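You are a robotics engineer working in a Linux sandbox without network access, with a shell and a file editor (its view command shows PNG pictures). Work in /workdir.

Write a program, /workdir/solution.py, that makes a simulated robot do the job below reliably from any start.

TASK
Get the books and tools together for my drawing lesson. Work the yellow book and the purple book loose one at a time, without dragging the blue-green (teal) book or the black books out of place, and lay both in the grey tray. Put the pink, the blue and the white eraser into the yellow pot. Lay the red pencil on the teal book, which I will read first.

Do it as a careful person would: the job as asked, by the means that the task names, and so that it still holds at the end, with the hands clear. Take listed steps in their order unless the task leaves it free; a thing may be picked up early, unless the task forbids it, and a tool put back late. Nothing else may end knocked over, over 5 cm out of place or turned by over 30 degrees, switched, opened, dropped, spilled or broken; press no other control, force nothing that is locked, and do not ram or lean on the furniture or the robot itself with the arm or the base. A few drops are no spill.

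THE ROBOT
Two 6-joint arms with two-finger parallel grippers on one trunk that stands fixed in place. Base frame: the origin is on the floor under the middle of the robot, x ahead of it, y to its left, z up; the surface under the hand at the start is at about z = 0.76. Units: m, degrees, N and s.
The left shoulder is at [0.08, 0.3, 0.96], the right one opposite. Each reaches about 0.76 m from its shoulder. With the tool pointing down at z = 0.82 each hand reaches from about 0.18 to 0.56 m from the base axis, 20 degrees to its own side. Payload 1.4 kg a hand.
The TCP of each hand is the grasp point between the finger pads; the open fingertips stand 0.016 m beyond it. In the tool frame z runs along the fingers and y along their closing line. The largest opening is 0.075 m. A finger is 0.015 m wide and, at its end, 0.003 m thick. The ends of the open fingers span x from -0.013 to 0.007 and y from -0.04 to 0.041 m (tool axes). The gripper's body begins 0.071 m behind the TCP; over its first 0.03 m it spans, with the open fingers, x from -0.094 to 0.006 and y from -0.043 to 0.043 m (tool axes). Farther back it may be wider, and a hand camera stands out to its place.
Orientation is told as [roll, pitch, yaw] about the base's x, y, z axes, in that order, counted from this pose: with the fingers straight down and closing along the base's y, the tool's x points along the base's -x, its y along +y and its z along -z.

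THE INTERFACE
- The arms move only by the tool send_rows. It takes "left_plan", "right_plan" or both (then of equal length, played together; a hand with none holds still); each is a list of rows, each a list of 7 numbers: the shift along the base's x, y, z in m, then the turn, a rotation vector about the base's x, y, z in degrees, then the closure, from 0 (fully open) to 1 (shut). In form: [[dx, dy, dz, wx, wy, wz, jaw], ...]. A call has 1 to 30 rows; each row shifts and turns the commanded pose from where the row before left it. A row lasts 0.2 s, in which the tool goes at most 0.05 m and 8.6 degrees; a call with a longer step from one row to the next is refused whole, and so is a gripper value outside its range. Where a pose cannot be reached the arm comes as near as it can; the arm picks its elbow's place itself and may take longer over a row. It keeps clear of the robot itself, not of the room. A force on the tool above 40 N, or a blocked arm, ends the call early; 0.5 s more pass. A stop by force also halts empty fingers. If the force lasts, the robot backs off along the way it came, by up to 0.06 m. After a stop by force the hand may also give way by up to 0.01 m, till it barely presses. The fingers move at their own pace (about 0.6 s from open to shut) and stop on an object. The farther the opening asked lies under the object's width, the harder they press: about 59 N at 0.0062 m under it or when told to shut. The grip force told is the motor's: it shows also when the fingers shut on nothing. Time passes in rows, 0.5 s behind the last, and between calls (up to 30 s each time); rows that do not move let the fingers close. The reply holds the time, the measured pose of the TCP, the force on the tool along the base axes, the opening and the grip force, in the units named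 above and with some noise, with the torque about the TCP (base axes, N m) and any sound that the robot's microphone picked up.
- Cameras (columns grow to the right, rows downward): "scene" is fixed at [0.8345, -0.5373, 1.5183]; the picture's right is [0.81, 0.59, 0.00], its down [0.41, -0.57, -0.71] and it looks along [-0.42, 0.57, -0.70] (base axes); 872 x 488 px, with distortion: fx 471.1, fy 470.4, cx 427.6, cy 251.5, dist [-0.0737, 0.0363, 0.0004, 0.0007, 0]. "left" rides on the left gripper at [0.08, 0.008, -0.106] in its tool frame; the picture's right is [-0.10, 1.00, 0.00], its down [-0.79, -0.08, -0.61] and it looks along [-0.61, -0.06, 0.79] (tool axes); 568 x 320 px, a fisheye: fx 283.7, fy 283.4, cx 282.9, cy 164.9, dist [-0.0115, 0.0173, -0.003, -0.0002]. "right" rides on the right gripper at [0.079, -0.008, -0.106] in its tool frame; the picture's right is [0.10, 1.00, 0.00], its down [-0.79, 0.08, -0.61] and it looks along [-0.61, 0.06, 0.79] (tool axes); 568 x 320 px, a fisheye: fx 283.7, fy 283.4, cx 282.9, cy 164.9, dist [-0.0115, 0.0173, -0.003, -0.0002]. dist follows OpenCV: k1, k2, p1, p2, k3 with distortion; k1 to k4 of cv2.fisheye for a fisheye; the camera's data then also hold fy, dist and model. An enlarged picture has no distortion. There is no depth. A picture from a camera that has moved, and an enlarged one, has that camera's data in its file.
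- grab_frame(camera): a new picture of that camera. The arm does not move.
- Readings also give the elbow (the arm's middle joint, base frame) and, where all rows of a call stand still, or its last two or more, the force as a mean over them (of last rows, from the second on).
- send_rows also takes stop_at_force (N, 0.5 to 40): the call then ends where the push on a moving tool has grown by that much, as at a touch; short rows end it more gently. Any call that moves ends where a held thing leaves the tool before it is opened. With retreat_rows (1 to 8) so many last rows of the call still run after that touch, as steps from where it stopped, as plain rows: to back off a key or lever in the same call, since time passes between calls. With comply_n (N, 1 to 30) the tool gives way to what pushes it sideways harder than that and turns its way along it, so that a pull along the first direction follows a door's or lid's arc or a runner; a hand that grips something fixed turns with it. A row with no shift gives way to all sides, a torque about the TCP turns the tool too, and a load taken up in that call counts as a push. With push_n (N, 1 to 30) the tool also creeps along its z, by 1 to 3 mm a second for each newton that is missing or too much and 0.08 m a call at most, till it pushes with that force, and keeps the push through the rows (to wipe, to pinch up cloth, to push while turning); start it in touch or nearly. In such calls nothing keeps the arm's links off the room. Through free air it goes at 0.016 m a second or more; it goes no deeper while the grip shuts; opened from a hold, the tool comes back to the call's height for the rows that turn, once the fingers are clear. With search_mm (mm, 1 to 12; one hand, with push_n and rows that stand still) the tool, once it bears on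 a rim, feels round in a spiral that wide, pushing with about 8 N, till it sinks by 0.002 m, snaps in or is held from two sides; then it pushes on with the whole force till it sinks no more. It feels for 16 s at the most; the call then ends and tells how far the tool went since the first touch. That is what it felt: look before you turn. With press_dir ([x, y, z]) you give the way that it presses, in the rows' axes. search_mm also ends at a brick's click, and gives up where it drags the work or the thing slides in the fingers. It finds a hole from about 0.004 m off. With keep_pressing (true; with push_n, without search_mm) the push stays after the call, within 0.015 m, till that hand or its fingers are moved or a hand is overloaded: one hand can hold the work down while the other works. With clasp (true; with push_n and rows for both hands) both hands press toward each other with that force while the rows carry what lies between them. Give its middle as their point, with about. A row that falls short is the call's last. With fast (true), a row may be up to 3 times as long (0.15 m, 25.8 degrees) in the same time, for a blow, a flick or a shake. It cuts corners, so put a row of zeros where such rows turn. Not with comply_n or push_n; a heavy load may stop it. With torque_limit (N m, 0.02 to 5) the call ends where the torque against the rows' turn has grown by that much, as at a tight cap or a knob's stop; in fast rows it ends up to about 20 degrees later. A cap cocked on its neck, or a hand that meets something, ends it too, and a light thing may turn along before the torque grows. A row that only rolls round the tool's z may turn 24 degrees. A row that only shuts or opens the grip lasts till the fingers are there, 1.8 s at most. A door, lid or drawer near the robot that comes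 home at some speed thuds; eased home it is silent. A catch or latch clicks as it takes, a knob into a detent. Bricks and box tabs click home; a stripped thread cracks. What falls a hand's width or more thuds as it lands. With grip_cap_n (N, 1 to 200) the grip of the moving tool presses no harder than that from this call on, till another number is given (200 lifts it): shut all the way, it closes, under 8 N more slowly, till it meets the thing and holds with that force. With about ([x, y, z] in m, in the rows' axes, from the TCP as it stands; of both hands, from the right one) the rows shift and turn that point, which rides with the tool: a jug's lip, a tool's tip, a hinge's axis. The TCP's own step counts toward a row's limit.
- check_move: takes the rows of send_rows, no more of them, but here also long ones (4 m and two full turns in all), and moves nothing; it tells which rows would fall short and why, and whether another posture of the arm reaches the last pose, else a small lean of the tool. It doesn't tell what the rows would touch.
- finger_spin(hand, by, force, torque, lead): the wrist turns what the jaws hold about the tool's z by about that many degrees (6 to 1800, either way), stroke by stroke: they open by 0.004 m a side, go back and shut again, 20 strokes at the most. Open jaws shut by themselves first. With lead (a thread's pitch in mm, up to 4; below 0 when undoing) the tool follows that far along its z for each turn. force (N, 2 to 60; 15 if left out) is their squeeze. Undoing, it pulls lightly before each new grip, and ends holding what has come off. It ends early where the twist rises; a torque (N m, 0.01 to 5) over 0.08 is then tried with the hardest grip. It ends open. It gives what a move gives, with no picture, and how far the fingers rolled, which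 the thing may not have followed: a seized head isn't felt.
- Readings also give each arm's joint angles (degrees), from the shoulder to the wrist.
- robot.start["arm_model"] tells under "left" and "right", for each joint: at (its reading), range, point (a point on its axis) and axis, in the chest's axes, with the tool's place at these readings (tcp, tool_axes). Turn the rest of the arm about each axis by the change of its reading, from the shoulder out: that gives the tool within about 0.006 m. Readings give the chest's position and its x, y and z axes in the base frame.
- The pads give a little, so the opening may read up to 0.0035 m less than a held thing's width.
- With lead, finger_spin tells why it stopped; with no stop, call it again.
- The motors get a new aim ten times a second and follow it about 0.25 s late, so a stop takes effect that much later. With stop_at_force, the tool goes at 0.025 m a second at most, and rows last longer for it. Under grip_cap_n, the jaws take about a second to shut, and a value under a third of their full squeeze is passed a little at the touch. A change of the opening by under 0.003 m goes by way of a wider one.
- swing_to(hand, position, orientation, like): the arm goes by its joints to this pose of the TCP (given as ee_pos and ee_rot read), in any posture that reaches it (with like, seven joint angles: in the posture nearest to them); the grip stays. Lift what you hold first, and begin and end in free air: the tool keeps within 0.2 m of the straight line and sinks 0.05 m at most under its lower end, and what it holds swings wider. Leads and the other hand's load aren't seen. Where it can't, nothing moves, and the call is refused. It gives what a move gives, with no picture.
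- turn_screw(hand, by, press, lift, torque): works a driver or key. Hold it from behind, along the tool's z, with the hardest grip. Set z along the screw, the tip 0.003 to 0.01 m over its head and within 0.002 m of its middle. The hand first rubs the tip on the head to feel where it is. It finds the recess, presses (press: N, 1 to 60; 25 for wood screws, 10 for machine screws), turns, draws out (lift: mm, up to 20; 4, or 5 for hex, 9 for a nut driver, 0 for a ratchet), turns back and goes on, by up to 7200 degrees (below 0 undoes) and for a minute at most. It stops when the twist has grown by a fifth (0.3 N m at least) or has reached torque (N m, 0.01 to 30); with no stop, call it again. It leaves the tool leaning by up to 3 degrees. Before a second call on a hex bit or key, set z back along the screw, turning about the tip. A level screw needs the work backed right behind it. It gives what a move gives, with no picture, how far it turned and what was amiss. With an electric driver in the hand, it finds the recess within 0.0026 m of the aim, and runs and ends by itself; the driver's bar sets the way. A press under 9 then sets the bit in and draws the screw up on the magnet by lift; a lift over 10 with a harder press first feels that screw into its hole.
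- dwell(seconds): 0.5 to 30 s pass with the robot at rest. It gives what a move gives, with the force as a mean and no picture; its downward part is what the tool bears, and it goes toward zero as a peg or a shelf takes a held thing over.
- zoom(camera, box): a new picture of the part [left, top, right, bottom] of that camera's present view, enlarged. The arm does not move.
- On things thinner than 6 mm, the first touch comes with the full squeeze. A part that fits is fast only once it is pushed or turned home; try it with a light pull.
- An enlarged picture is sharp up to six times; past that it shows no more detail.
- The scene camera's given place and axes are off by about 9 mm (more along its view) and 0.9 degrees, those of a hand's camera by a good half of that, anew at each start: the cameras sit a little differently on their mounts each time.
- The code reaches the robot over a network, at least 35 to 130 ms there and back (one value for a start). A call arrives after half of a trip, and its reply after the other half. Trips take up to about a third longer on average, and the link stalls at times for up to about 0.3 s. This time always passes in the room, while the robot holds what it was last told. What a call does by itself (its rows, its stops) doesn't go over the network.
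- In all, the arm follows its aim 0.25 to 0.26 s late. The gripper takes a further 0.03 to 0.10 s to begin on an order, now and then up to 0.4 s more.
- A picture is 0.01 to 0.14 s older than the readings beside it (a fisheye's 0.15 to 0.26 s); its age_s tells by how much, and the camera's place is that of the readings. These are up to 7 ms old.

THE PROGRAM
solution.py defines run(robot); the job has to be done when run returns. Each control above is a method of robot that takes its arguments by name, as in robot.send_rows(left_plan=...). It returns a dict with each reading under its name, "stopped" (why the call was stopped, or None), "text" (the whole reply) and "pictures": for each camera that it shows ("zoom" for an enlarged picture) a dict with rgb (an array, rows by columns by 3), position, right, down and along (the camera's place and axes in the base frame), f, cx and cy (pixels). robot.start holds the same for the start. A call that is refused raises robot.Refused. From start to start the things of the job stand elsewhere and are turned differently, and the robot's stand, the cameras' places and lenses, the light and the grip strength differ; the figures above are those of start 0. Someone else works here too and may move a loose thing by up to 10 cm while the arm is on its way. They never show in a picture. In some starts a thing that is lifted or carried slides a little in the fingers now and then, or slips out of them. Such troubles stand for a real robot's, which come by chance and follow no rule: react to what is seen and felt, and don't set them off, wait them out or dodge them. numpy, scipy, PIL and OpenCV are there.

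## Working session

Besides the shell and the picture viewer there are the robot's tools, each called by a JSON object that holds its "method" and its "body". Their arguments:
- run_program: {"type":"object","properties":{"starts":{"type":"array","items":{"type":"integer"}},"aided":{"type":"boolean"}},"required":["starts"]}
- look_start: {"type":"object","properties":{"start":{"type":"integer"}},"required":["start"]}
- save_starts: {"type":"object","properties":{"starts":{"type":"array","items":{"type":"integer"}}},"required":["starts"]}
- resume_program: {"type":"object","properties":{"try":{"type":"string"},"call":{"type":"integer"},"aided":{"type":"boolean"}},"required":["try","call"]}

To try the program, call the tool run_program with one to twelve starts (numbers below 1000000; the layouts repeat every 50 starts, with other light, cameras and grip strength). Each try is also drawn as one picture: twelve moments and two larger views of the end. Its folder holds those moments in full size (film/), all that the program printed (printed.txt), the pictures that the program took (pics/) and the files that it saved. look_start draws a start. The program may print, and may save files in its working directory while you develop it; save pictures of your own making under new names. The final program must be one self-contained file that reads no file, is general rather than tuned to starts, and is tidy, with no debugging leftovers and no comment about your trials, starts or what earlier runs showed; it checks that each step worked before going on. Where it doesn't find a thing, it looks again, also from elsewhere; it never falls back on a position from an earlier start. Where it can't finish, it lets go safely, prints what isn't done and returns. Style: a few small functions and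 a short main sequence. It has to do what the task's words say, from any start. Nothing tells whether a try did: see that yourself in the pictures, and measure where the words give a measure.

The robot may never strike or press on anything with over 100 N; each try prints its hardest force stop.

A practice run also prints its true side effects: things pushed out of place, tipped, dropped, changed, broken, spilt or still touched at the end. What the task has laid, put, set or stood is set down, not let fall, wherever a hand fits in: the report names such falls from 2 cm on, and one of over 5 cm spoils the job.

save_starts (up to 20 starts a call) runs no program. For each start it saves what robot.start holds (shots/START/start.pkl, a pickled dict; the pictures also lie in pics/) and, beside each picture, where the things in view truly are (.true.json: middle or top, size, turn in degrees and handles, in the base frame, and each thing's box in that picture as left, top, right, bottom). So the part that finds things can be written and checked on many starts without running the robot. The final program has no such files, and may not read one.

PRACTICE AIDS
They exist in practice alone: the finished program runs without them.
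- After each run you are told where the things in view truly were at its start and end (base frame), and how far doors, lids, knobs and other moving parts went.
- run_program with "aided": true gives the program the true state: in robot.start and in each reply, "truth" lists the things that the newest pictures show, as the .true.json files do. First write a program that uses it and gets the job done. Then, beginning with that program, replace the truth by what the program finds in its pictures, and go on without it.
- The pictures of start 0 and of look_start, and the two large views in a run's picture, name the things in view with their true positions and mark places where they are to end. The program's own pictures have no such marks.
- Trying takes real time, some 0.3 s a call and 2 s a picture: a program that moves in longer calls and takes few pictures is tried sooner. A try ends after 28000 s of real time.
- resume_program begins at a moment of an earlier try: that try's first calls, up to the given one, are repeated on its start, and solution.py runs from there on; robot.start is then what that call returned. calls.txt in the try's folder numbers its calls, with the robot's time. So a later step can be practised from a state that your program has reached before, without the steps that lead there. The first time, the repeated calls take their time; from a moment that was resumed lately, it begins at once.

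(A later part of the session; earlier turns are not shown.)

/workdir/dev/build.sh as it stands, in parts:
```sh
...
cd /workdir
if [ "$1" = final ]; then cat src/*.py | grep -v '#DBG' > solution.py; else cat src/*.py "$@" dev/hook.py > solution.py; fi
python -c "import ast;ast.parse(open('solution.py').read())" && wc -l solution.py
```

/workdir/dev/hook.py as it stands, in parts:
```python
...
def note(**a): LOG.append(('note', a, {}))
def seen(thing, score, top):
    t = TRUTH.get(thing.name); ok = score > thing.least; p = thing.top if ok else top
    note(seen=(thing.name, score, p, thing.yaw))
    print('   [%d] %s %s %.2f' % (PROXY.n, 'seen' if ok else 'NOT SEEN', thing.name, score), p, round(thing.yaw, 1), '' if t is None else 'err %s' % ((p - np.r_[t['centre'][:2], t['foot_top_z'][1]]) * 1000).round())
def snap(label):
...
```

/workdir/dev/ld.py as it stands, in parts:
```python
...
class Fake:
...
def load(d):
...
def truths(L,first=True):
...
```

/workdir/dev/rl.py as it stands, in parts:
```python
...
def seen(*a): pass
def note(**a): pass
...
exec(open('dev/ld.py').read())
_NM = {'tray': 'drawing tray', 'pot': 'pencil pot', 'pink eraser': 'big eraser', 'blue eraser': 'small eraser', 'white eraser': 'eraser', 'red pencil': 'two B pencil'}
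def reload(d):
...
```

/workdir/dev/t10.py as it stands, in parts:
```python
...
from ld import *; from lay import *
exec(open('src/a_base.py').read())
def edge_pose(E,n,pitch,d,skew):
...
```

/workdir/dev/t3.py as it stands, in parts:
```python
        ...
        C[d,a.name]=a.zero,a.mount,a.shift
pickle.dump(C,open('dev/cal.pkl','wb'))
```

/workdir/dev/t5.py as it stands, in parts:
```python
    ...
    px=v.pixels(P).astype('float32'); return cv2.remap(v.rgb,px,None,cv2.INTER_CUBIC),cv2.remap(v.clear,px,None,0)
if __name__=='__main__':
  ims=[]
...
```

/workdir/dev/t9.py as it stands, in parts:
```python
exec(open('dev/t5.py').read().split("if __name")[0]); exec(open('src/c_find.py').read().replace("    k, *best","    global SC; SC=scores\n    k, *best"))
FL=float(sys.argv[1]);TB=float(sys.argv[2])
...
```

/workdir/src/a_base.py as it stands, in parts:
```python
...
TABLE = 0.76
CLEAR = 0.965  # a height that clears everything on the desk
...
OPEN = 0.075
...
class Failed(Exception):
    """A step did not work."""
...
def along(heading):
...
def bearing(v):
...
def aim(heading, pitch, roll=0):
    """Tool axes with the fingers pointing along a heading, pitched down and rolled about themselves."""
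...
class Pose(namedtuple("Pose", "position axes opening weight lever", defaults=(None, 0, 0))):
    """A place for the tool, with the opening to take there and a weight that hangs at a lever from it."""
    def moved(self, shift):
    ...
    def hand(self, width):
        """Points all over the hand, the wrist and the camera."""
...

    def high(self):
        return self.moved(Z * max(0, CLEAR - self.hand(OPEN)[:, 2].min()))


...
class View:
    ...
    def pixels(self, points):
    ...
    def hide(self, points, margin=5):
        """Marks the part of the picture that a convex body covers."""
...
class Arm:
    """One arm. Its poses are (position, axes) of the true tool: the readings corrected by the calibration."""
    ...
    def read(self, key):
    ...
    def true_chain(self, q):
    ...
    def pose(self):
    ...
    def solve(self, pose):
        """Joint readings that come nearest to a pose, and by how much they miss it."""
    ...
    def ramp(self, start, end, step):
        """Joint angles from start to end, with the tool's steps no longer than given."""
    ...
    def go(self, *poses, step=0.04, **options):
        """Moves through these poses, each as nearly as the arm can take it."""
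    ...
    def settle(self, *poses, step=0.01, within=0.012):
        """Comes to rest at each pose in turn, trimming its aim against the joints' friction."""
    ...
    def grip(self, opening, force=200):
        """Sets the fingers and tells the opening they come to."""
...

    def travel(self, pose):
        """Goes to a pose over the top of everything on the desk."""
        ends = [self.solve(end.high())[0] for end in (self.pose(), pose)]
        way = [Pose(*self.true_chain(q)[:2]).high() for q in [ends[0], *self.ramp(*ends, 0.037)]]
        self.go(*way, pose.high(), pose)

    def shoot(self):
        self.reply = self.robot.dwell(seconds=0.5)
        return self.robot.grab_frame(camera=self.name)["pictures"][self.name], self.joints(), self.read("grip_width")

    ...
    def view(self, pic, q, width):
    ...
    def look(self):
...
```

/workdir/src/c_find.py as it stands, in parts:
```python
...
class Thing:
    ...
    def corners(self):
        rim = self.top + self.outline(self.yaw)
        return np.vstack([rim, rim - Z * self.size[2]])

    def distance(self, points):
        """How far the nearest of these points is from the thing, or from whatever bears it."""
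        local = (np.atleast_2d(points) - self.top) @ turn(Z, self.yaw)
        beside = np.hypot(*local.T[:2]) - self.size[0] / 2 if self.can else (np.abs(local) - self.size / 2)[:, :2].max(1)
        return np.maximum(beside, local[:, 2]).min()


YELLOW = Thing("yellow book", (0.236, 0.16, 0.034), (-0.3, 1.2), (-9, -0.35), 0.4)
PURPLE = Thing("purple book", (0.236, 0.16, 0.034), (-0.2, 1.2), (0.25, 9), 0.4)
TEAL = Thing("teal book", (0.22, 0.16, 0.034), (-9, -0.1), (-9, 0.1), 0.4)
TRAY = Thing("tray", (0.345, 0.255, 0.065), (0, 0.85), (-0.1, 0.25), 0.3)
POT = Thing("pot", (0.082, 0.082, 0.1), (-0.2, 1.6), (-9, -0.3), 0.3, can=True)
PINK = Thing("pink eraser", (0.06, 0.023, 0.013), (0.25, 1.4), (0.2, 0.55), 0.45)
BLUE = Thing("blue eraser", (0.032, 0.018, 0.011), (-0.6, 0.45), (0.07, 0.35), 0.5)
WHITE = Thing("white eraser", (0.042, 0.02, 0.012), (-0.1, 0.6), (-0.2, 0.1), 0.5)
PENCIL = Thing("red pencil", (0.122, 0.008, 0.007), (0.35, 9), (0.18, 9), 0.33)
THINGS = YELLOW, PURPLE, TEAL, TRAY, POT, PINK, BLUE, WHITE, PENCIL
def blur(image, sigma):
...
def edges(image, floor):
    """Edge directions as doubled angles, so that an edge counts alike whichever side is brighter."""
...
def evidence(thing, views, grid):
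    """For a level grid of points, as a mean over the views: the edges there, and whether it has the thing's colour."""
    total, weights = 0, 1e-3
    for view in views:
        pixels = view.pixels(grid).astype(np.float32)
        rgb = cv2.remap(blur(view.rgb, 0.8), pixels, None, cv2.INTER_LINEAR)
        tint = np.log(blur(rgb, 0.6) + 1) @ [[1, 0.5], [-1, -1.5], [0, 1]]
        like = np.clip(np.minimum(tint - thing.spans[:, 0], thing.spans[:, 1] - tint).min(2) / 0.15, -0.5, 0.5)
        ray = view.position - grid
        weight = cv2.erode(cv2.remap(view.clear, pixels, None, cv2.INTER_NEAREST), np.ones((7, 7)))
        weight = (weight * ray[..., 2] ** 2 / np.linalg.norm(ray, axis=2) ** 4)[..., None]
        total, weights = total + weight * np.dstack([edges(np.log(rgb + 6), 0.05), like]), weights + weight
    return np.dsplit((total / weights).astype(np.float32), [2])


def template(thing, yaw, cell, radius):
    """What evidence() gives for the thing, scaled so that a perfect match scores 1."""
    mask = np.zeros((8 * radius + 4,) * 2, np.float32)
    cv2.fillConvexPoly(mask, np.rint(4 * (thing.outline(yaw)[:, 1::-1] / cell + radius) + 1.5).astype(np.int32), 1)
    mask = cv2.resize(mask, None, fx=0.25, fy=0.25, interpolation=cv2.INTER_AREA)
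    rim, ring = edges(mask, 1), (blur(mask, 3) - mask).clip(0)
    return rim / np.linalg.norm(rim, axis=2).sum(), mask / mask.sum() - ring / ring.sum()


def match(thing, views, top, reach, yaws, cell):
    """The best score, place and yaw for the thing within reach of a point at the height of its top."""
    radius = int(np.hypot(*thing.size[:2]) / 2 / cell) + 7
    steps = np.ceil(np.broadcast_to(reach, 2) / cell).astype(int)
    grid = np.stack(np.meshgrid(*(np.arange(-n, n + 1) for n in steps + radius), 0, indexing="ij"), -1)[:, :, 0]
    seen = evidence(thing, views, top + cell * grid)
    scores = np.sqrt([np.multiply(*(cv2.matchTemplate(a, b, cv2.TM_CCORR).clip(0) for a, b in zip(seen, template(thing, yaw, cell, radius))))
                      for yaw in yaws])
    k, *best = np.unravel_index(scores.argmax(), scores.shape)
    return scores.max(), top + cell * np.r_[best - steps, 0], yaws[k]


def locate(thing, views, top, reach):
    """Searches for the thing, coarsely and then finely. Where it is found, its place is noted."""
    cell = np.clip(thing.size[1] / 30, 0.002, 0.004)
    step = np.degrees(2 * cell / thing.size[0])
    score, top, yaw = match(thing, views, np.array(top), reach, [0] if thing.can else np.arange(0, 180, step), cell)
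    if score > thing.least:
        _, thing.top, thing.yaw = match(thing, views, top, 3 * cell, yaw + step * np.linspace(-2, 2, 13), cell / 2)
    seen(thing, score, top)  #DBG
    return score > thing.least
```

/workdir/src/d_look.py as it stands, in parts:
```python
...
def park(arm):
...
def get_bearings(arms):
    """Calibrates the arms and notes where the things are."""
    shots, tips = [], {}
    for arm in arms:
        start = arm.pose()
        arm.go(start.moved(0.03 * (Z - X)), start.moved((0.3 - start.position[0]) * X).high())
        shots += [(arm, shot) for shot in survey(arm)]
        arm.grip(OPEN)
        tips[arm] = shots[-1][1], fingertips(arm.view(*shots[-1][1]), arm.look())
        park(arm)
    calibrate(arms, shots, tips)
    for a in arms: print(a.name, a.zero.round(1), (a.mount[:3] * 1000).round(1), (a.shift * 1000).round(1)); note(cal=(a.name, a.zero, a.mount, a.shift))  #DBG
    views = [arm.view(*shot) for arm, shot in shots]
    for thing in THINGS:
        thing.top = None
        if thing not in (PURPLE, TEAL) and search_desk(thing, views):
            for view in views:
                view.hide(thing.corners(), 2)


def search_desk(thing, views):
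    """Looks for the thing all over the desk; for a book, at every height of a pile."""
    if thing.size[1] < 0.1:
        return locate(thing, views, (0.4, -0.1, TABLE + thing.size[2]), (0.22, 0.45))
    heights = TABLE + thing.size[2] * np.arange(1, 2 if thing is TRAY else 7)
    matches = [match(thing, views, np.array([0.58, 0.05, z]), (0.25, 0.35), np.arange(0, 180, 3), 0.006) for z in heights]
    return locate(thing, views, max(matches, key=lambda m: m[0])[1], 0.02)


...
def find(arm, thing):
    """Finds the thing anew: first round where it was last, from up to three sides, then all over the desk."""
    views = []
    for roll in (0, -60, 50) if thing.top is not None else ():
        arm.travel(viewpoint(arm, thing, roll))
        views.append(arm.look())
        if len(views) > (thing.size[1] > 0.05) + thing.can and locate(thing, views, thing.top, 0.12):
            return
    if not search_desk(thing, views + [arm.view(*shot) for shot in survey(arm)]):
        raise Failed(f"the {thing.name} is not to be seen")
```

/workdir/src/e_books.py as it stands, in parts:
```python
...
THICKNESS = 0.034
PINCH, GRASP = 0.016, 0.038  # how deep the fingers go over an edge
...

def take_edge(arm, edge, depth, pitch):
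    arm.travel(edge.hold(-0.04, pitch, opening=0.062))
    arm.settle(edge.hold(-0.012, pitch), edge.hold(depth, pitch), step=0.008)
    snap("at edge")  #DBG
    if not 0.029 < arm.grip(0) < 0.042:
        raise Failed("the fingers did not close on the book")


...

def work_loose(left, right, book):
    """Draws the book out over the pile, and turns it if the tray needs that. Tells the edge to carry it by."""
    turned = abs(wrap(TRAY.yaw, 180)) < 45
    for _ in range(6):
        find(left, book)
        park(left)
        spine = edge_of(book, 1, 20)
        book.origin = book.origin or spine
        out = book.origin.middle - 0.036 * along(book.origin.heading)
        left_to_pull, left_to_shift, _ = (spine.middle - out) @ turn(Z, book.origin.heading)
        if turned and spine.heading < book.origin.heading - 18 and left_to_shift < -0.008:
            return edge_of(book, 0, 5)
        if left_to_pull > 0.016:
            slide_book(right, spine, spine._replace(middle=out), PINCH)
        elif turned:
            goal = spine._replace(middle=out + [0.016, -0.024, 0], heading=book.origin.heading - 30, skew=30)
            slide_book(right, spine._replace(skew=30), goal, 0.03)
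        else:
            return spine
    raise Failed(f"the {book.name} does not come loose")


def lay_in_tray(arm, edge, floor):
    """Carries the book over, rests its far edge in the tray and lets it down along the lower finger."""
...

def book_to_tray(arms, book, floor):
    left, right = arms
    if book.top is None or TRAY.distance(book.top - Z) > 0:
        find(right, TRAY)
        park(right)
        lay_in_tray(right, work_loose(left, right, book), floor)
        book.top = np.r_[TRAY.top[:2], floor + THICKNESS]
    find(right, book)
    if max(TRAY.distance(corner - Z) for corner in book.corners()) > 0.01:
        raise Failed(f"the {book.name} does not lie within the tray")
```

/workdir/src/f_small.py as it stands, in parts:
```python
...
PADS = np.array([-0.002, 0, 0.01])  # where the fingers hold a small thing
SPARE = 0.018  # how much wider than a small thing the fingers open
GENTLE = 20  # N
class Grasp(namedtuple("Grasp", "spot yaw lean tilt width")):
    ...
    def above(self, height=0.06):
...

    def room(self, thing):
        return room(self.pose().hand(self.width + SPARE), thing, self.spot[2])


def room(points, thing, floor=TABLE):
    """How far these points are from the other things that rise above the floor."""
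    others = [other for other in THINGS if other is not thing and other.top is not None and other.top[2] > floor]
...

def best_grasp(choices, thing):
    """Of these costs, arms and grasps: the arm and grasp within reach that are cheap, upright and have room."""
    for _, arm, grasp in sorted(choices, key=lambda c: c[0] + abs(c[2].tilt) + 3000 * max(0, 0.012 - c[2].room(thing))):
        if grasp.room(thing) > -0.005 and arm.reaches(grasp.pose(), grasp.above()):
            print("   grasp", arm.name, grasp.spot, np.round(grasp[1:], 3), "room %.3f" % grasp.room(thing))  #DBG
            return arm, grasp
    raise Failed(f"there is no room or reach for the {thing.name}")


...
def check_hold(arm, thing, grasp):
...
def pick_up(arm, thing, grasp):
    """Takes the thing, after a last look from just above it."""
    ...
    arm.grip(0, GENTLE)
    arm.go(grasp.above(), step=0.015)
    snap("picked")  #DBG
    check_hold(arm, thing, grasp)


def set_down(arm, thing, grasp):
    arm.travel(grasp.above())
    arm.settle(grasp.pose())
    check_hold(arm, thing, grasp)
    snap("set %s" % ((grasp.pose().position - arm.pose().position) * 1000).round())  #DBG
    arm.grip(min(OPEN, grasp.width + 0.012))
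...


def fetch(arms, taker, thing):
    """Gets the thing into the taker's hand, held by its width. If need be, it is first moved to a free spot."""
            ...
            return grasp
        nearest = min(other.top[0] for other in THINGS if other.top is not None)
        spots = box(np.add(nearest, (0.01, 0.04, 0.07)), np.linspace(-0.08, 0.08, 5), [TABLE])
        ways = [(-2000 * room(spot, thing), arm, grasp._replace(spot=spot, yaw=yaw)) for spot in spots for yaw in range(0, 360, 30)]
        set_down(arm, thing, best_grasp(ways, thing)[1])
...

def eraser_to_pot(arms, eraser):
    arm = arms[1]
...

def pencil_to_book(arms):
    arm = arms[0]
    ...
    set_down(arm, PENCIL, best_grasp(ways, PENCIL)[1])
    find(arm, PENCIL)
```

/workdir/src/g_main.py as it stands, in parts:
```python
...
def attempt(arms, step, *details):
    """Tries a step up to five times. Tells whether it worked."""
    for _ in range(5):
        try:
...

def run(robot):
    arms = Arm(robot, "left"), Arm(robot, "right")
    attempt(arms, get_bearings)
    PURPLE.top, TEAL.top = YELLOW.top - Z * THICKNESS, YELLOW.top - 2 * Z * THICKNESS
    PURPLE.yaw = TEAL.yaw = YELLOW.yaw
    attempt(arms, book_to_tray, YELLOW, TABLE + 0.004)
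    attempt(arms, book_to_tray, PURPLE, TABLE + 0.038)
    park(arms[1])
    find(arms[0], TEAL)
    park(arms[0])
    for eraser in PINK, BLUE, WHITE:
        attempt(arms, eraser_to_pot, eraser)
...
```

View /tmp/m.png

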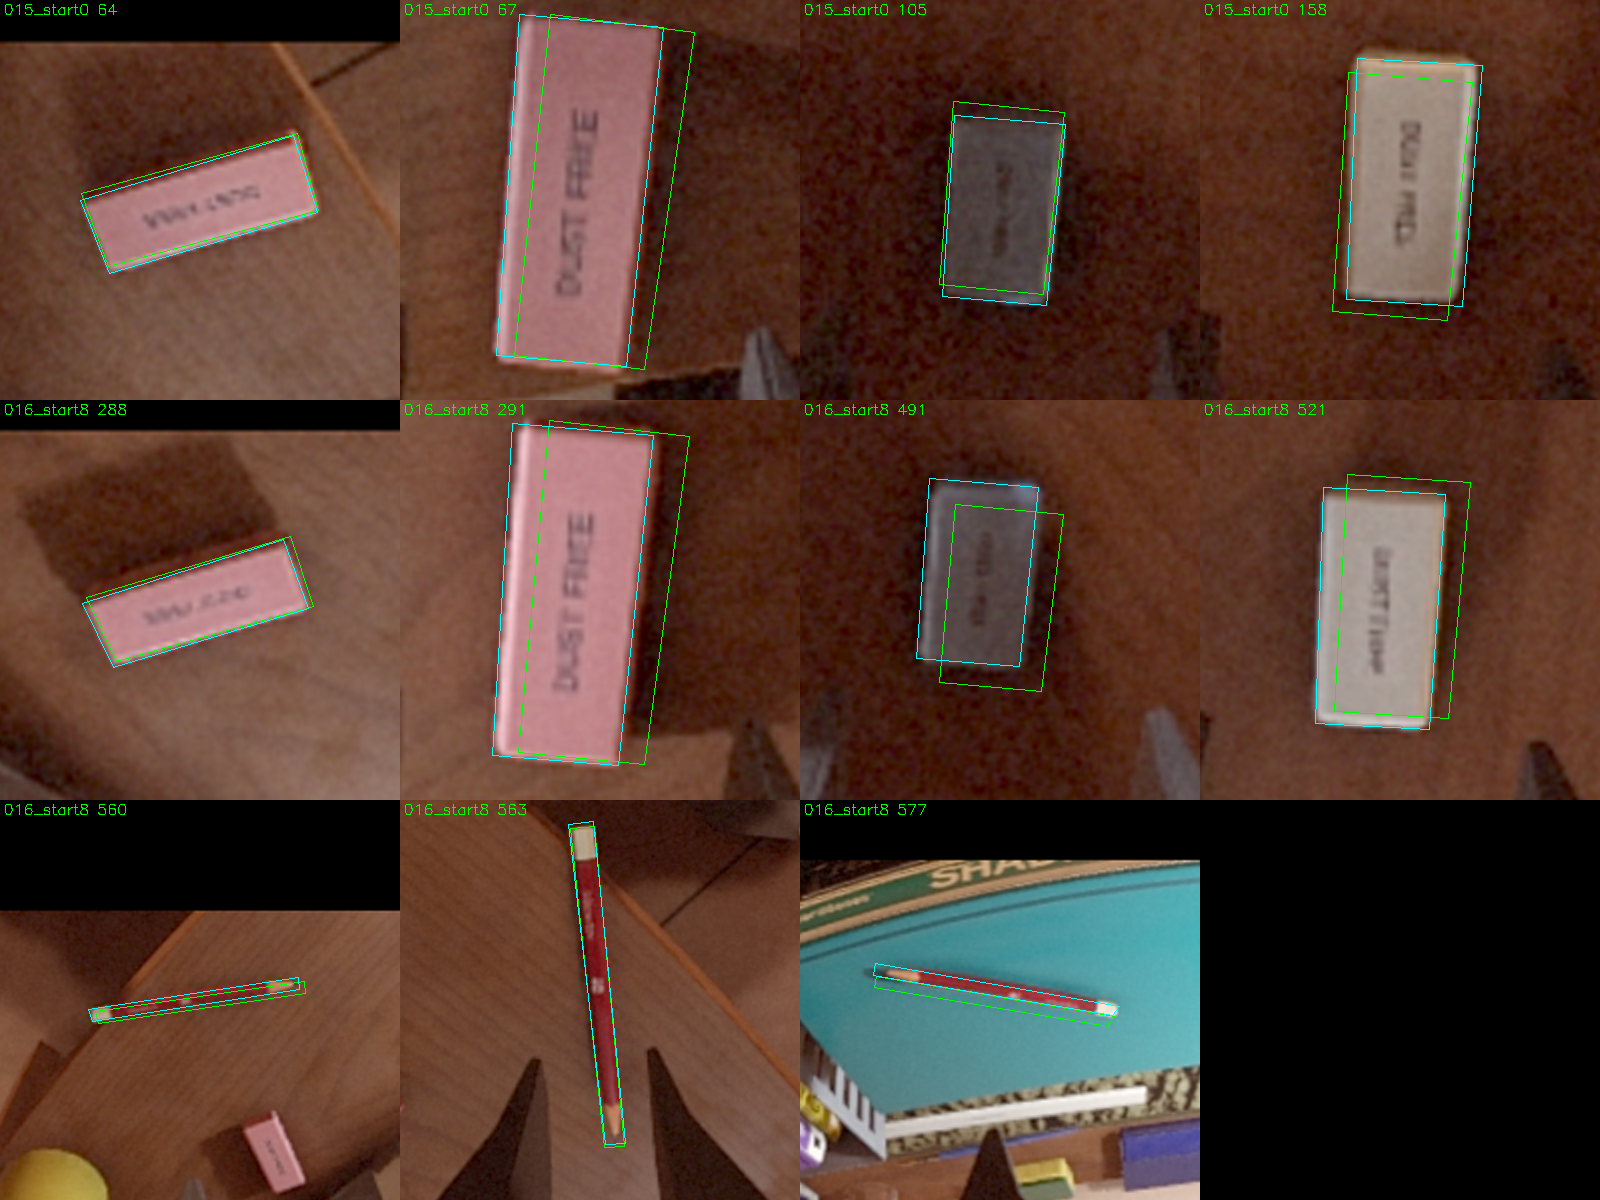

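```bash
cd /workdir && python - <<'E'
s=open('src/c_find.py').read()
s=s.replace('''    rim, ring = edges(mask, 1), (blur(mask, 3) - mask).clip(0)
    return rim / np.linalg.norm(rim, axis=2).sum(), mask / mask.sum() - ring / ring.sum()
''','''    rim, border = edges(mask, 1), mask - blur(mask, 3)
    return rim / np.linalg.norm(rim, axis=2).sum(), border / border.clip(0).sum()
''')
a=s.index('def match(');
s=s[:a]+'''def match(thing, views, top, reach, yaws, cell, by_colour=0.5):
    """The best score, place and yaw for the thing within reach of a point at the height of its top."""
    radius = int(np.hypot(*thing.size[:2]) / 2 / cell) + 7
    steps = np.ceil(np.broadcast_to(reach, 2) / cell).astype(int)
    grid = np.stack(np.meshgrid(*(np.arange(-n, n + 1) for n in steps + radius), 0, indexing="ij"), -1)[:, :, 0]
    layers, scores = evidence(thing, views, top + cell * grid), []
    for yaw in yaws:
        shape, colour = (cv2.matchTemplate(*pair, cv2.TM_CCORR).clip(0) for pair in zip(layers, template(thing, yaw, cell, radius)))
        scores.append(shape ** (1 - by_colour) * colour ** by_colour)
    k, *best = np.unravel_index(np.argmax(scores), np.shape(scores))
    return np.max(scores), top + cell * np.r_[best - steps, 0], yaws[k]


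def locate(thing, views, top, reach):
    """Searches for the thing, coarsely and then finely. Where it is found, its place is noted."""
    cell = np.clip(thing.size[1] / 30, 0.002, 0.004)
    step = np.degrees(2 * cell / thing.size[0])
    score, top, yaw = match(thing, views, np.array(top), reach, [0] if thing.can else np.arange(0, 180, step), cell)
    if score > thing.least and thing.can:  # its wall has the colour too, so only the edges tell where the rim is
        thing.top = match(thing, views, top, 0.04, [0], cell / 2, by_colour=0)[1]
    elif score > thing.least:
        _, thing.top, thing.yaw = match(thing, views, top, 3 * cell, yaw + step * np.linspace(-2, 2, 13), cell / 2)
    seen(thing, score, top, len(views))  #DBG
    return score > thing.least
'''
s=s.replace('(0.082, 0.082, 0.1)','(0.078, 0.078, 0.1)')
open('src/c_find.py','w').write(s)
s=open('dev/hook.py').read()
s=s.replace("def seen(thing, score, top):","def seen(thing, score, top, n):").replace("note(seen=(thing.name, score, p, thing.yaw))","note(seen=(thing.name, score, p, thing.yaw), n=n)")
open('dev/hook.py','w').write(s)
s=open('src/d_look.py').read()
s=s.replace("len(views) > (thing.size[1] > 0.05) + thing.can","len(views) > (thing.size[1] > 0.05)")
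open('src/d_look.py','w').write(s)
E
cat > dev/t13.py <<'E'
# global search on logged surveys: true score and best false score
exec(open('dev/rl.py').read())
C=pickle.load(open('dev/cal.pkl','rb'))
def surveyed(d):
    L,S=load(d)
    if (d,'left') in C:
        V=[]
        for n in S:
            a=Arm(Fake(L[0][2]),n); a.zero,a.mount,a.shift=C[d,n]; V+=[a.view(*s) for s in S[n][:5]+S[n][6:]]
    else:
        _,W,_,S=reload(d);V=[W[k] for k in sorted(W) if k<S[0][0] and W[k].width<.01]
    return V,truths(L)
NM={YELLOW:'book4',TRAY:'drawing tray',POT:'pencil pot',PINK:'big eraser',BLUE:'small eraser',WHITE:'eraser',PENCIL:'two B pencil'}
if __name__=='__main__':
  for d in sys.argv[1:]:
    V,T=surveyed(d);o=d[5:].ljust(12)
    for th,n in NM.items():
        R=[];seen=lambda t,s,p,n:R.append((s,p))
        src=open('src/c_find.py').read();exec(src[src.index('def locate'):])
        th.top=None;search_desk(th,V);c=np.array(T[n]['centre'][:2]);e=np.linalg.norm((R[0][1] if th.top is None else th.top)[:2]-c)*1000
        th.top=np.r_[c,T[n]['foot_top_z'][1]];th.yaw=T[n]['yaw']*(th is not YELLOW)+90*(th in(YELLOW,TRAY));keep=th.top,th.yaw
        for v in V:v.hide(th.corners(),2)
        search_desk(th,V);th.top,th.yaw=keep
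        o+=' | %s %.2f %3.0f f%.2f'%(th.name[:4],R[0][0],e,R[1][0])
    print(o,R[1][1][:2],flush=True)
E
python dev/t13.py runs/012_* runs/013* runs/015* runs/016*
```

```text
012_start0   | yell 0.61   2 f0.22 | tray 0.49   3 f0.27 | pot 0.48   3 f0.18 | pink 0.69   2 f0.28 | blue 0.67   1 f0.23 | whit 0.74   4 f0.23 | red  0.53   3 f0.39 [ 0.49  -0.116]
012_start11  | yell 0.65   6 f0.22 | tray 0.45   4 f0.21 | pot 0.54   2 f0.21 | pink 0.67   1 f0.35 | blue 0.89   3 f0.46 | whit 0.77   2 f0.29 | red  0.53   4 f0.35 [ 0.532 -0.06 ]
012_start12  | yell 0.65   2 f0.26 | tray 0.47   4 f0.24 | pot 0.43   5 f0.22 | pink 0.81   3 f0.28 | blue 0.65   3 f0.24 | whit 0.83   3 f0.30 | red  0.52   5 f0.33 [0.488 0.004]
012_start2   | yell 0.60   2 f0.18 | tray 0.48  14 f0.20 | pot 0.54   1 f0.20 | pink 0.76   2 f0.32 | blue 0.83   4 f0.19 | whit 0.93   3 f0.25 | red  0.55   3 f0.31 [0.582 0.154]
012_start22  | yell 0.61   4 f0.27 | tray 0.47   3 f0.19 | pot 0.43   2 f0.21 | pink 0.64   4 f0.23 | blue 0.75   4 f0.17 | whit 0.86   4 f0.27 | red  0.41   3 f0.29 [0.532 0.198]
012_start28  | yell 0.66   2 f0.25 | tray 0.58   4 f0.20 | pot 0.44   5 f0.29 | pink 0.66   3 f0.24 | blue 0.80   3 f0.20 | whit 0.82   4 f0.46 | red  0.56   5 f0.47 [0.616 0.216]
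012_start3   | yell 0.65   3 f0.23 | tray 0.49   0 f0.22 | pot 0.40   1 f0.18 | pink 0.58   1 f0.31 | blue 0.74   3 f0.25 | whit 0.78   2 f0.27 | red  0.55   1 f0.37 [0.534 0.192]
012_start38  | yell 0.62   0 f0.26 | tray 0.49   2 f0.25 | pot 0.49   3 f0.21 | pink 0.70   2 f0.26 | blue 0.79   3 f0.24 | whit 0.72   4 f0.26 | red  0.44   4 f0.29 [0.62  0.166]
012_start39  | yell 0.64   2 f0.21 | tray 0.52   2 f0.19 | pot 0.39   5 f0.17 | pink 0.71   3 f0.30 | blue 0.78   3 f0.18 | whit 0.85   4 f0.25 | red  0.48   7 f0.32 [ 0.496 -0.114]
012_start4   | yell 0.60   2 f0.19 | tray 0.50   6 f0.19 | pot 0.51   2 f0.23 | pink 0.68   8 f0.32 | blue 0.69   2 f0.21 | whit 0.64   4 f0.30 | red  0.44   4 f0.31 [0.584 0.2  ]
012_start7   | yell 0.69   4 f0.25 | tray 0.57   5 f0.19 | pot 0.38   2 f0.24 | pink 0.62   1 f0.37 | blue 0.76   1 f0.25 | whit 0.86   0 f0.40 | red  0.57   2 f0.42 [0.612 0.116]
012_start8   | yell 0.59   2 f0.20 | tray 0.45   8 f0.22 | pot 0.54   2 f0.23 | pink 0.76   4 f0.32 | blue 0.74   4 f0.17 | whit 0.82   3 f0.24 | red  0.51   6 f0.32 [0.578 0.192]
013_start5   | yell 0.62   0 f0.26 | tray 0.48   4 f0.20 | pot 0.45   2 f0.21 | pink 0.76   4 f0.29 | blue 0.78   4 f0.18 | whit 0.88   3 f0.29 | red  0.55   7 f0.36 [ 0.488 -0.164]
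015_start0   | yell 0.59   0 f0.27 | tray 0.46   2 f0.27 | pot 0.47   6 f0.18 | pink 0.56   3 f0.25 | blue 0.55   4 f0.21 | whit 0.72   5 f0.24 | red  0.48   0 f0.34 [ 0.488 -0.104]
016_start11  | yell 0.66   4 f0.24 | tray 0.44   3 f0.20 | pot 0.53   2 f0.21 | pink 0.66   1 f0.31 | blue 0.84   1 f0.45 | whit 0.78   1 f0.30 | red  0.53   3 f0.37 [0.582 0.242]
016_start22  | yell 0.61   2 f0.27 | tray 0.48   1 f0.16 | pot 0.45   0 f0.18 | pink 0.69   3 f0.22 | blue 0.74   1 f0.17 | whit 0.86   2 f0.28 | red  0.43   4 f0.27 [0.536 0.214]
016_start8   | yell 0.59   2 f0.23 | tray 0.46   4 f0.18 | pot 0.54   2 f0.21 | pink 0.76   3 f0.32 | blue 0.76   3 f0.17 | whit 0.82   1 f0.24 | red  0.51   4 f0.32 [0.58  0.188]
```

```bash
cd /workdir && python - <<'E'
s=open('src/a_base.py').read()
s=s.replace('''    def high(self):
        return self.moved(Z * max(0, CLEAR - self.hand(OPEN)[:, 2].min()))''','''    def high(self, clear=CLEAR):
        return self.moved(Z * max(0, clear - self.hand(OPEN)[:, 2].min()))''')
a=s.index('    def travel('); b=s.index('    def shoot(')
s=s[:a]+'''    def travel(self, pose, clear=CLEAR):
        """Goes to a pose over the top of everything on the desk."""
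        start, end = (self.solve(p.high(clear))[0] for p in (self.pose(), pose))
        way = [Pose(*self.true_chain(q)[:2]).high(clear) for q in [start, *self.ramp(start, end, 0.037)]]
        self.go(*way, pose.high(clear), pose)

'''+s[b:]
open('src/a_base.py','w').write(s)

s=open('src/c_find.py').read()
s=s.replace("return np.vstack([rim, rim - Z * self.size[2]])","return np.vstack([rim, rim - Z * (self.top[2] - TABLE)])")
s=s.replace('''    def distance(self, points):''','''    def likeness(self, rgb):
        """For each pixel, up to 0.5 where it has the thing's colour and down to -0.5 where not."""
        tint = np.log(blur(rgb, 0.6) + 1) @ [[1, 0.5], [-1, -1.5], [0, 1]]
        return np.clip(np.minimum(tint - self.spans[:, 0], self.spans[:, 1] - tint).min(2) / 0.15, -0.5, 0.5)

    def others(self, floor):
        """The other things that rise above a floor."""
        return [other for other in THINGS if other is not self and other.top is not None and other.top[2] > floor + 0.001]

    def juts_from(self, other):
        """How far the thing's outline stands out from another's, seen from above."""
        return max(other.distance(corner - Z) for corner in self.corners())

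    def distance(self, points):''')
s=s.replace('''        tint = np.log(blur(rgb, 0.6) + 1) @ [[1, 0.5], [-1, -1.5], [0, 1]]
        like = np.clip(np.minimum(tint - thing.spans[:, 0], thing.spans[:, 1] - tint).min(2) / 0.15, -0.5, 0.5)
''','').replace("0.05), like])","0.05), thing.likeness(rgb)])")
s=s.replace('''    cell = np.clip(thing.size[1] / 30, 0.002, 0.004)
''','''    if thing.size[1] < 0.1:
        for view, other in product(views, thing.others(top[2] - thing.size[2])):
            view.hide(other.corners(), 2)
    cell = np.clip(thing.size[1] / 30, 0.002, 0.004)
''')
s=s.replace("(-0.1, 0.25), 0.3)","(-0.1, 0.25), 0.33)").replace("(-9, -0.3), 0.3, can","(-9, -0.3), 0.27, can").replace("(0.18, 9), 0.33)","(0.18, 9), 0.36)")
open('src/c_find.py','w').write(s)

s=open('src/d_look.py').read()
a=s.index('    for thing in THINGS:\n        thing.top = None'); b=s.index('def search_desk')
s=s[:a]+'''    for thing in YELLOW, TRAY, POT, PINK, BLUE, WHITE, PENCIL:
        search_desk(thing, views)


'''+s[b:]
open('src/d_look.py','w').write(s)

s=open('src/e_books.py').read()
s=s.replace('''def take_edge(arm, edge, depth, pitch):
''','''def take_edge(arm, edge, depth, pitch):
    if edge.middle[2] < TABLE + 0.07:
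        raise Failed("the book lies too low to get a finger under it")
''')
s=s.replace('''def work_loose(left, right, book):''','''def work_loose(left, right, book, below):''')
s=s.replace('''        book.origin = book.origin or spine
''','''        if book.origin is None:
            book.origin, below.yaw = spine, book.yaw
            below.top = book.top + PINCH * along(spine.heading) - Z * THICKNESS
''')
a=s.index('def book_to_tray')
s=s[:a]+'''def book_to_tray(arms, book, below, floor):
    left, right = arms
    find(right, TRAY)
    if book.top is None or TRAY.distance(book.top - Z) > 0:
        lay_in_tray(right, work_loose(left, right, book, below), floor)
        book.top = np.r_[TRAY.top[:2], floor + THICKNESS]
    find(right, book)
    if book.juts_from(TRAY) > 0.01:
        raise Failed(f"the {book.name} does not lie within the tray")
'''
open('src/e_books.py','w').write(s)

s=open('src/f_small.py').read()
a=s.index('    def room(self, thing):'); b=s.index('def best_grasp')
s=s[:a]+'''    def room(self, thing):
        points = self.pose().hand(self.width + SPARE)
        return min((other.distance(points) for other in thing.others(self.spot[2])), default=1)


'''+s[b:]
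s=s.replace("-2000 * room(spot, thing)","-2000 * min(other.distance(spot) for other in others)")
s=s.replace('''        nearest = min(other.top[0] for other in THINGS if other.top is not None)
''','''        others = thing.others(TABLE)
        nearest = min(grasp.spot[0], *(other.top[0] for other in others))
''')
s=s.replace('''    snap("picked")  #DBG
    check_hold(arm, thing, grasp)
''','''    snap("picked")  #DBG
    check_hold(arm, thing, grasp)
    thing.top = None


def carry(arm, thing, pose):
    """Takes the thing to a pose, no higher than need be."""
    arm.travel(pose, max(other.top[2] for other in thing.others(TABLE)) + 0.035)
''')
s=s.replace('''    arm.travel(grasp.above())
    arm.settle(grasp.pose())''','''    carry(arm, thing, grasp.above())
    arm.settle(grasp.pose())''')
a=s.index('def eraser_to_pot'); b=s.index('def pencil_to_book')
s=s[:a]+'''def over_pot(arm, eraser):
    """Brings the eraser over the pot, and looks at the rim from there. Tells the pose with the eraser in the rim."""
    for _ in range(3):
        top, axes = POT.top, aim(bearing(POT.top - arm.points[0]), 71)
        carry(arm, eraser, Pose(top + 0.045 * Z - axes @ PADS, axes))
        if not locate(POT, [arm.look()], top, 0.03):
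            break
        if np.linalg.norm(POT.top - top) < 0.012:
            return Pose((POT.top + top) / 2 - axes @ PADS, axes)
    raise Failed("the pot has moved")


def eraser_to_pot(arms, eraser):
    """Dips the eraser into the pot, lower end first and as deep as the fingers go, and lets go of it there."""
    arm = arms[1]
    find(arm, POT)
    grasp = fetch(arms, arm, eraser)
    rim = over_pot(arm, eraser)
    aside = 0.016 * np.sin(np.radians(19 - grasp.lean)) * along(bearing(rim.axes[:, 2]))
    arm.settle(*(rim.moved(shift) for shift in (0.03 * Z + aside, 0.008 * Z + aside, -0.005 * Z, -0.032 * Z)), step=0.006, within=0.008)
    snap("deep %s" % ((rim.position - arm.pose().position) * 1000).round())  #DBG
    view = arm.look()
    print("   wall", POT.likeness(cv2.getRectSubPix(view.rgb, (15, 15), view.pixels(POT.top - 0.08 * Z))).mean())  #DBG
    if POT.likeness(cv2.getRectSubPix(view.rgb, (15, 15), view.pixels(POT.top - 0.08 * Z))).mean() < 0:
        raise Failed("the fingers are not in the pot")
    check_hold(arm, eraser, grasp)
    arm.grip(arm.read("grip_width") + 0.006)
    if arm.grip(0, GENTLE) > 0.005:
        raise Failed(f"the {eraser.name} did not go down into the pot")
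    arm.go(rim.moved(0.04 * Z), step=0.01)
    snap("out")  #DBG


'''+s[b:]
s=s.replace('''    find(arm, PENCIL)
''','''    find(arm, PENCIL)
    if PENCIL.juts_from(TEAL) > 0.01:
        raise Failed("the pencil does not lie on the teal book")
''')
open('src/f_small.py','w').write(s)

s=open('src/g_main.py').read()
s=s[:s.index('def run(')]+'''def run(robot):
    arms = Arm(robot, "left"), Arm(robot, "right")
    attempt(arms, get_bearings)
    attempt(arms, book_to_tray, YELLOW, PURPLE, TABLE + 0.004)
    attempt(arms, book_to_tray, PURPLE, TEAL, TABLE + 0.038)
    for eraser in PINK, BLUE, WHITE:
        attempt(arms, eraser_to_pot, eraser)
    park(arms[1])
    attempt(arms, pencil_to_book)
    park(arms[0])
'''
s=s.replace("for _ in range(5):","for _ in range(4):").replace("five times","four times")
open('src/g_main.py','w').write(s)
E
dev/build.sh
```

```text
872 solution.py
```

{"method": "run_program", "body": {"starts": [11,33], "aided": true}}

```text
start 11: the program ran to its end; ended at 880 s after 558 calls; force stops 0; side effects: none; picture: runs/017_start11/film.png
truly, at the start (base frame, m): book middle [0.62, 0.272, 0.913], turned 5.0 degrees; drawing tray middle [0.67, -0.05, 0.792], turned 0.0 degrees; book middle [0.64, 0.272, 0.879], turned 5.0 degrees; big eraser middle [0.373, 0.037, 0.766], turned -4.0 degrees; pencil pot middle [0.393, -0.147, 0.81], turned -177.0 degrees; eraser middle [0.491, -0.151, 0.766], turned 18.0 degrees; small eraser middle [0.433, -0.288, 0.765], turned 157.0 degrees; two B pencil middle [0.468, 0.164, 0.764], turned 51.0 degrees; book middle [0.66, 0.28, 0.845], turned 5.0 degrees; book middle [0.68, 0.276, 0.811], turned 5.0 degrees; book middle [0.68, 0.28, 0.777], turned 5.0 degrees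; soft pencil middle [0.695, -0.335, 0.764], turned 3.0 degrees; hard pencil middle [0.7, -0.3, 0.764], turned -8.0 degrees; shavings drawer middle [0.766, -0.465, 0.781], slid to 0.0 (shut 0.0, open 0.05)
truly, at the end (base frame, m): book middle [0.74, 0.254, 0.913], turned 178.0 degrees; drawing tray middle [0.67, -0.05, 0.792], turned 0.0 degrees; book middle [0.711, 0.304, 0.879], turned -180.0 degrees; pencil pot middle [0.393, -0.147, 0.81], turned -177.0 degrees; two B pencil middle [0.468, 0.164, 0.764], turned 51.0 degrees; book middle [0.662, 0.28, 0.845], turned 179.0 degrees
truly, parts that move: shavings drawer slides from 0 (shut) to 50 (open) mm: 0 at the start, 0 to 0 on the way, 0 at the end; eraser drawer slides from 0 (shut) to 320 (open) mm: 0 at the start, 0 to 0 on the way, 0 at the end; instrument drawer slides from 0 (shut) to 320 (open) mm: 0 at the start, 0 to 0 on the way, 0 at the end; lamp head turns from -25 (shut) to 20 (open) degrees: 0 at the start, 0 to 0 on the way, 0 at the end; sharpener crank turns from 0 (shut) to 360 (open) degrees: 0 at the start, 0 to 0 on the way, 0 at the end; pencil drawer slides from 0 (shut) to 320 (open) mm: 0 at the start, 0 to 0 on the way, 0 at the end
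28 [ 0.392 -0.151  0.86 ] 0 err [-1. -4.  0.]
   [379] deep [-1. -1. 31.] rows 5 w 0.0224 f [-0.1, -0.2, 0.7] | pink eraser [0.394, -0.148, 0.834] [0.814, 0.855]
   wall 0.5
   [384] out rows 8 w 0.0000 f [0.0, -1.5, -2.0] | pink eraser [0.398, -0.147, 0.771] [0.765, 0.778]
   [390] seen pot 0.44 [ 0.394 -0.149  0.86 ] 0 err [ 1. -2.  0.]
   [393] seen blue eraser 0.90 [ 0.43  -0.288  0.771] 155.2 err [-3. -0.  0.]
   grasp right [ 0.43  -0.288  0.76 ] [335.176 -10.      0.      0.018] room 0.042
   [396] seen blue eraser 0.91 [ 0.431 -0.288  0.771] 157.6 err [-2. -0.  0.]
   [399] down [-0. -0. -1.] rows 3 w 0.0360 f [-4.3, -0.8, 2.3]
   [401] picked rows 5 w 0.0174 f [-0.9, 0.5, -2.6] | blue eraser [0.431, -0.289, 0.818] [0.812, 0.824]
   [404] seen pot 0.30 [ 0.391 -0.149  0.86 ] 0 err [-2. -2.  0.]
   [409] deep [ 0. -1. 31.] rows 5 w 0.0174 f [0.4, 0.7, 1.2] | blue eraser [0.393, -0.148, 0.83] [0.817, 0.842]
   wall 0.5
   [414] out rows 8 w 0.0000 f [0.5, -0.4, -2.0] | blue eraser [0.399, -0.145, 0.783] [0.778, 0.789]
   [420] seen pot 0.42 [ 0.394 -0.148  0.86 ] 0 err [ 1. -1.  0.]
   [423] seen white eraser 0.81 [ 0.489 -0.15   0.772] 18.2 err [-2.  1.  0.]
   grasp right [ 0.489 -0.15   0.76 ] [36.189 10.     0.     0.02 ] room 0.004
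   [426] seen white eraser 0.79 [ 0.488 -0.151  0.772] 18.2 err [-3. -0.  0.]
   [429] down [-1.  0. -1.] rows 3 w 0.0380 f [-1.2, -0.4, 1.2]
   [431] picked rows 5 w 0.0191 f [-1.5, -0.4, -2.9] | white eraser [0.481, -0.153, 0.815] [0.808, 0.822]
   [434] seen pot 0.38 [ 0.391 -0.148  0.86 ] 0 err [-2. -1.  0.]
   [439] deep [ 1. -1. 31.] rows 5 w 0.0191 f [-3.1, -1.0, 2.1] | white eraser [0.395, -0.145, 0.827] [0.818, 0.837]
   wall 0.5
   [444] out rows 8 w 0.0000 f [-3.4, -1.0, -3.3] | white eraser [0.397, -0.145, 0.795] [0.789, 0.801]
   [469] NOT SEEN teal book 0.36 [0.556 0.266 0.862] 0 err [-106.  -14.    0.]
Trouble: the teal book is not to be seen
   [469] trouble rows 9 w 0.0000 f [2.4, 1.0, 1.7]
   [497] NOT SEEN teal book 0.36 [0.556 0.266 0.862] 0 err [-106.  -14.    0.]
Trouble: the teal book is not to be seen
   [497] trouble rows 9 w 0.0000 f [2.7, 0.5, 3.3]
   [525] NOT SEEN teal book 0.36 [0.556 0.266 0.862] 0 err [-106.  -14.    0.]
Trouble: the teal book is not to be seen
   [525] trouble rows 9 w 0.0000 f [0.9, 0.7, 3.0]
   [553] NOT SEEN teal book 0.36 [0.556 0.266 0.862] 0 err [-106.  -14.    0.]
Trouble: the teal book is not to be seen
   [553] trouble rows 9 w 0.0000 f [1.9, 1.2, 1.4]
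cpu 54

start 33: the program ran to its end; ended at 616 s after 382 calls; force stops 0; side effects: none; picture: runs/017_start33/film.png
truly, at the start (base frame, m): book middle [0.52, 0.272, 0.913], turned 5.0 degrees; drawing tray middle [0.57, -0.05, 0.792], turned 0.0 degrees; book middle [0.54, 0.272, 0.879], turned 5.0 degrees; big eraser middle [0.414, 0.008, 0.766], turned -97.0 degrees; pencil pot middle [0.304, -0.131, 0.81], turned -21.0 degrees; eraser middle [0.342, -0.293, 0.766], turned 14.0 degrees; small eraser middle [0.265, -0.217, 0.765], turned 94.0 degrees; two B pencil middle [0.336, 0.17, 0.764], turned -70.0 degrees; book middle [0.56, 0.28, 0.845], turned 5.0 degrees; soft pencil middle [0.595, -0.335, 0.764], turned 3.0 degrees; hard pencil middle [0.6, -0.3, 0.764], turned -8.0 degrees; book middle [0.58, 0.276, 0.811], turned 5.0 degrees; book middle [0.58, 0.28, 0.777], turned 5.0 degrees; shavings drawer middle [0.666, -0.465, 0.781], slid to 0.0 (shut 0.0, open 0.05); sharpener crank middle [0.67, -0.534, 0.819], turned to 0.0 degrees (shut 0.0, open 360.0); colour pencil middle [0.79, -0.235, 0.764], turned 1.0 degrees
truly, at the end (base frame, m): book middle [0.599, -0.038, 0.781], turned -172.0 degrees; drawing tray middle [0.57, -0.05, 0.792], turned 0.0 degrees; book middle [0.596, -0.043, 0.815], turned -174.0 degrees; big eraser middle [0.419, 0.095, 0.766], turned -90.0 degrees; pencil pot middle [0.304, -0.131, 0.81], turned -21.0 degrees; two B pencil middle [0.542, 0.282, 0.866], turned 120.0 degrees; book middle [0.56, 0.28, 0.845], turned 4.0 degrees
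truly, parts that move: shavings drawer slides from 0 (shut) to 50 (open) mm: 0 at the start, 0 to 0 on the way, 0 at the end; sharpener crank turns from 0 (shut) to 360 (open) degrees: 0 at the start, 0 to 0 on the way, 0 at the end; eraser drawer slides from 0 (shut) to 320 (open) mm: 0 at the start, 0 to 0 on the way, 0 at the end; pencil drawer slides from 0 (shut) to 320 (open) mm: 0 at the start, 0 to 0 on the way, 0 at the end
blue eraser 0.83 [ 0.263 -0.213  0.771] 95.5 err [-2.  4.  0.]
   [283] down [-1.  0. -2.] rows 1 w 0.0359 f [-0.9, -1.5, 5.0]
   [285] picked rows 4 w 0.0174 f [0.9, 1.6, -3.8] | blue eraser [0.266, -0.225, 0.818] [0.812, 0.823]
   [288] seen pot 0.35 [ 0.305 -0.125  0.86 ] 0 err [1. 6. 0.]
   [299] deep [ 1.  1. 33.] rows 1 w 0.0174 f [0.2, 0.4, 1.2] | blue eraser [0.302, -0.13, 0.826] [0.813, 0.838]
   wall 0.5
   [304] out rows 8 w 0.0000 f [0.3, 0.7, -3.8] | blue eraser [0.318, -0.12, 0.77] [0.765, 0.776]
   [310] seen pot 0.48 [ 0.302 -0.129  0.86 ] 0 err [-2.  2.  0.]
   [313] seen white eraser 0.89 [ 0.339 -0.29   0.772] 12.7 err [-3.  3.  0.]
   grasp right [ 0.339 -0.29   0.76 ] [12.732  0.     0.     0.02 ] room 0.019
   [316] seen white eraser 0.88 [ 0.342 -0.287  0.772] 12.7 err [0. 6. 0.]
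   [321] down [-0. -0. -1.] rows 1 w 0.0381 f [-0.2, -1.2, 1.3]
   [323] picked rows 4 w 0.0196 f [5.4, 0.8, -1.3] | white eraser [0.341, -0.292, 0.815] [0.809, 0.822]
   [326] seen pot 0.35 [ 0.305 -0.125  0.86 ] 0 err [1. 6. 0.]
   [333] deep [ 1. -1. 31.] rows 5 w 0.0196 f [0.3, -0.6, 2.9] | white eraser [0.301, -0.131, 0.828] [0.815, 0.84]
   wall 0.5
   [338] out rows 8 w 0.0000 f [-4.9, -0.5, -3.2] | white eraser [0.284, -0.148, 0.786] [0.765, 0.807]
   [345] seen teal book 0.66 [0.558 0.278 0.862] 89.6 err [-2. -2.  0.]
   [348] seen red pencil 0.59 [0.333 0.167 0.767] 110.2 err [-3. -3.  0.]
   grasp left [0.333 0.167 0.76 ] [290.208 -10.      0.      0.008] room 0.027
   [351] seen red pencil 0.55 [0.328 0.183 0.767] 109.6 err [-8. 13.  0.]
Trouble: the red pencil has moved
   [351] trouble rows 12 w 0.0259 f [-0.6, 0.9, 1.2]
   [361] seen teal book 0.69 [0.558 0.276 0.862] 90.3 err [-2. -4.  0.]
   [364] seen red pencil 0.62 [0.333 0.167 0.767] 110.2 err [-3. -3.  0.]
   grasp left [0.333 0.167 0.76 ] [290.208 -10.      0.      0.008] room 0.027
   [367] seen red pencil 0.54 [0.333 0.167 0.767] 110.2 err [-3. -3.  0.]
   [370] down [-0. -0. -2.] rows 3 w 0.0259 f [-0.4, -0.6, 0.6]
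   [372] picked rows 5 w 0.0067 f [0.2, 0.1, -2.6] | red pencil [0.335, 0.165, 0.818] [0.813, 0.822]
   grasp left [0.543 0.276 0.862] [120.284 -10.      0.      0.008] room 1.000
   [376] set [ 0. -1.  0.] rows 1 w 0.0067 f [0.7, 0.4, 0.9] | red pencil [0.542, 0.282, 0.868] [0.863, 0.873]
   [378] left it rows 6 w 0.0200 f [-0.7, -0.7, -2.2] | red pencil [0.542, 0.282, 0.866] [0.862, 0.869]
   [381] seen red pencil 0.74 [0.539 0.278 0.869] 120.2 err [-3. -4.  0.]
cpu 38
```

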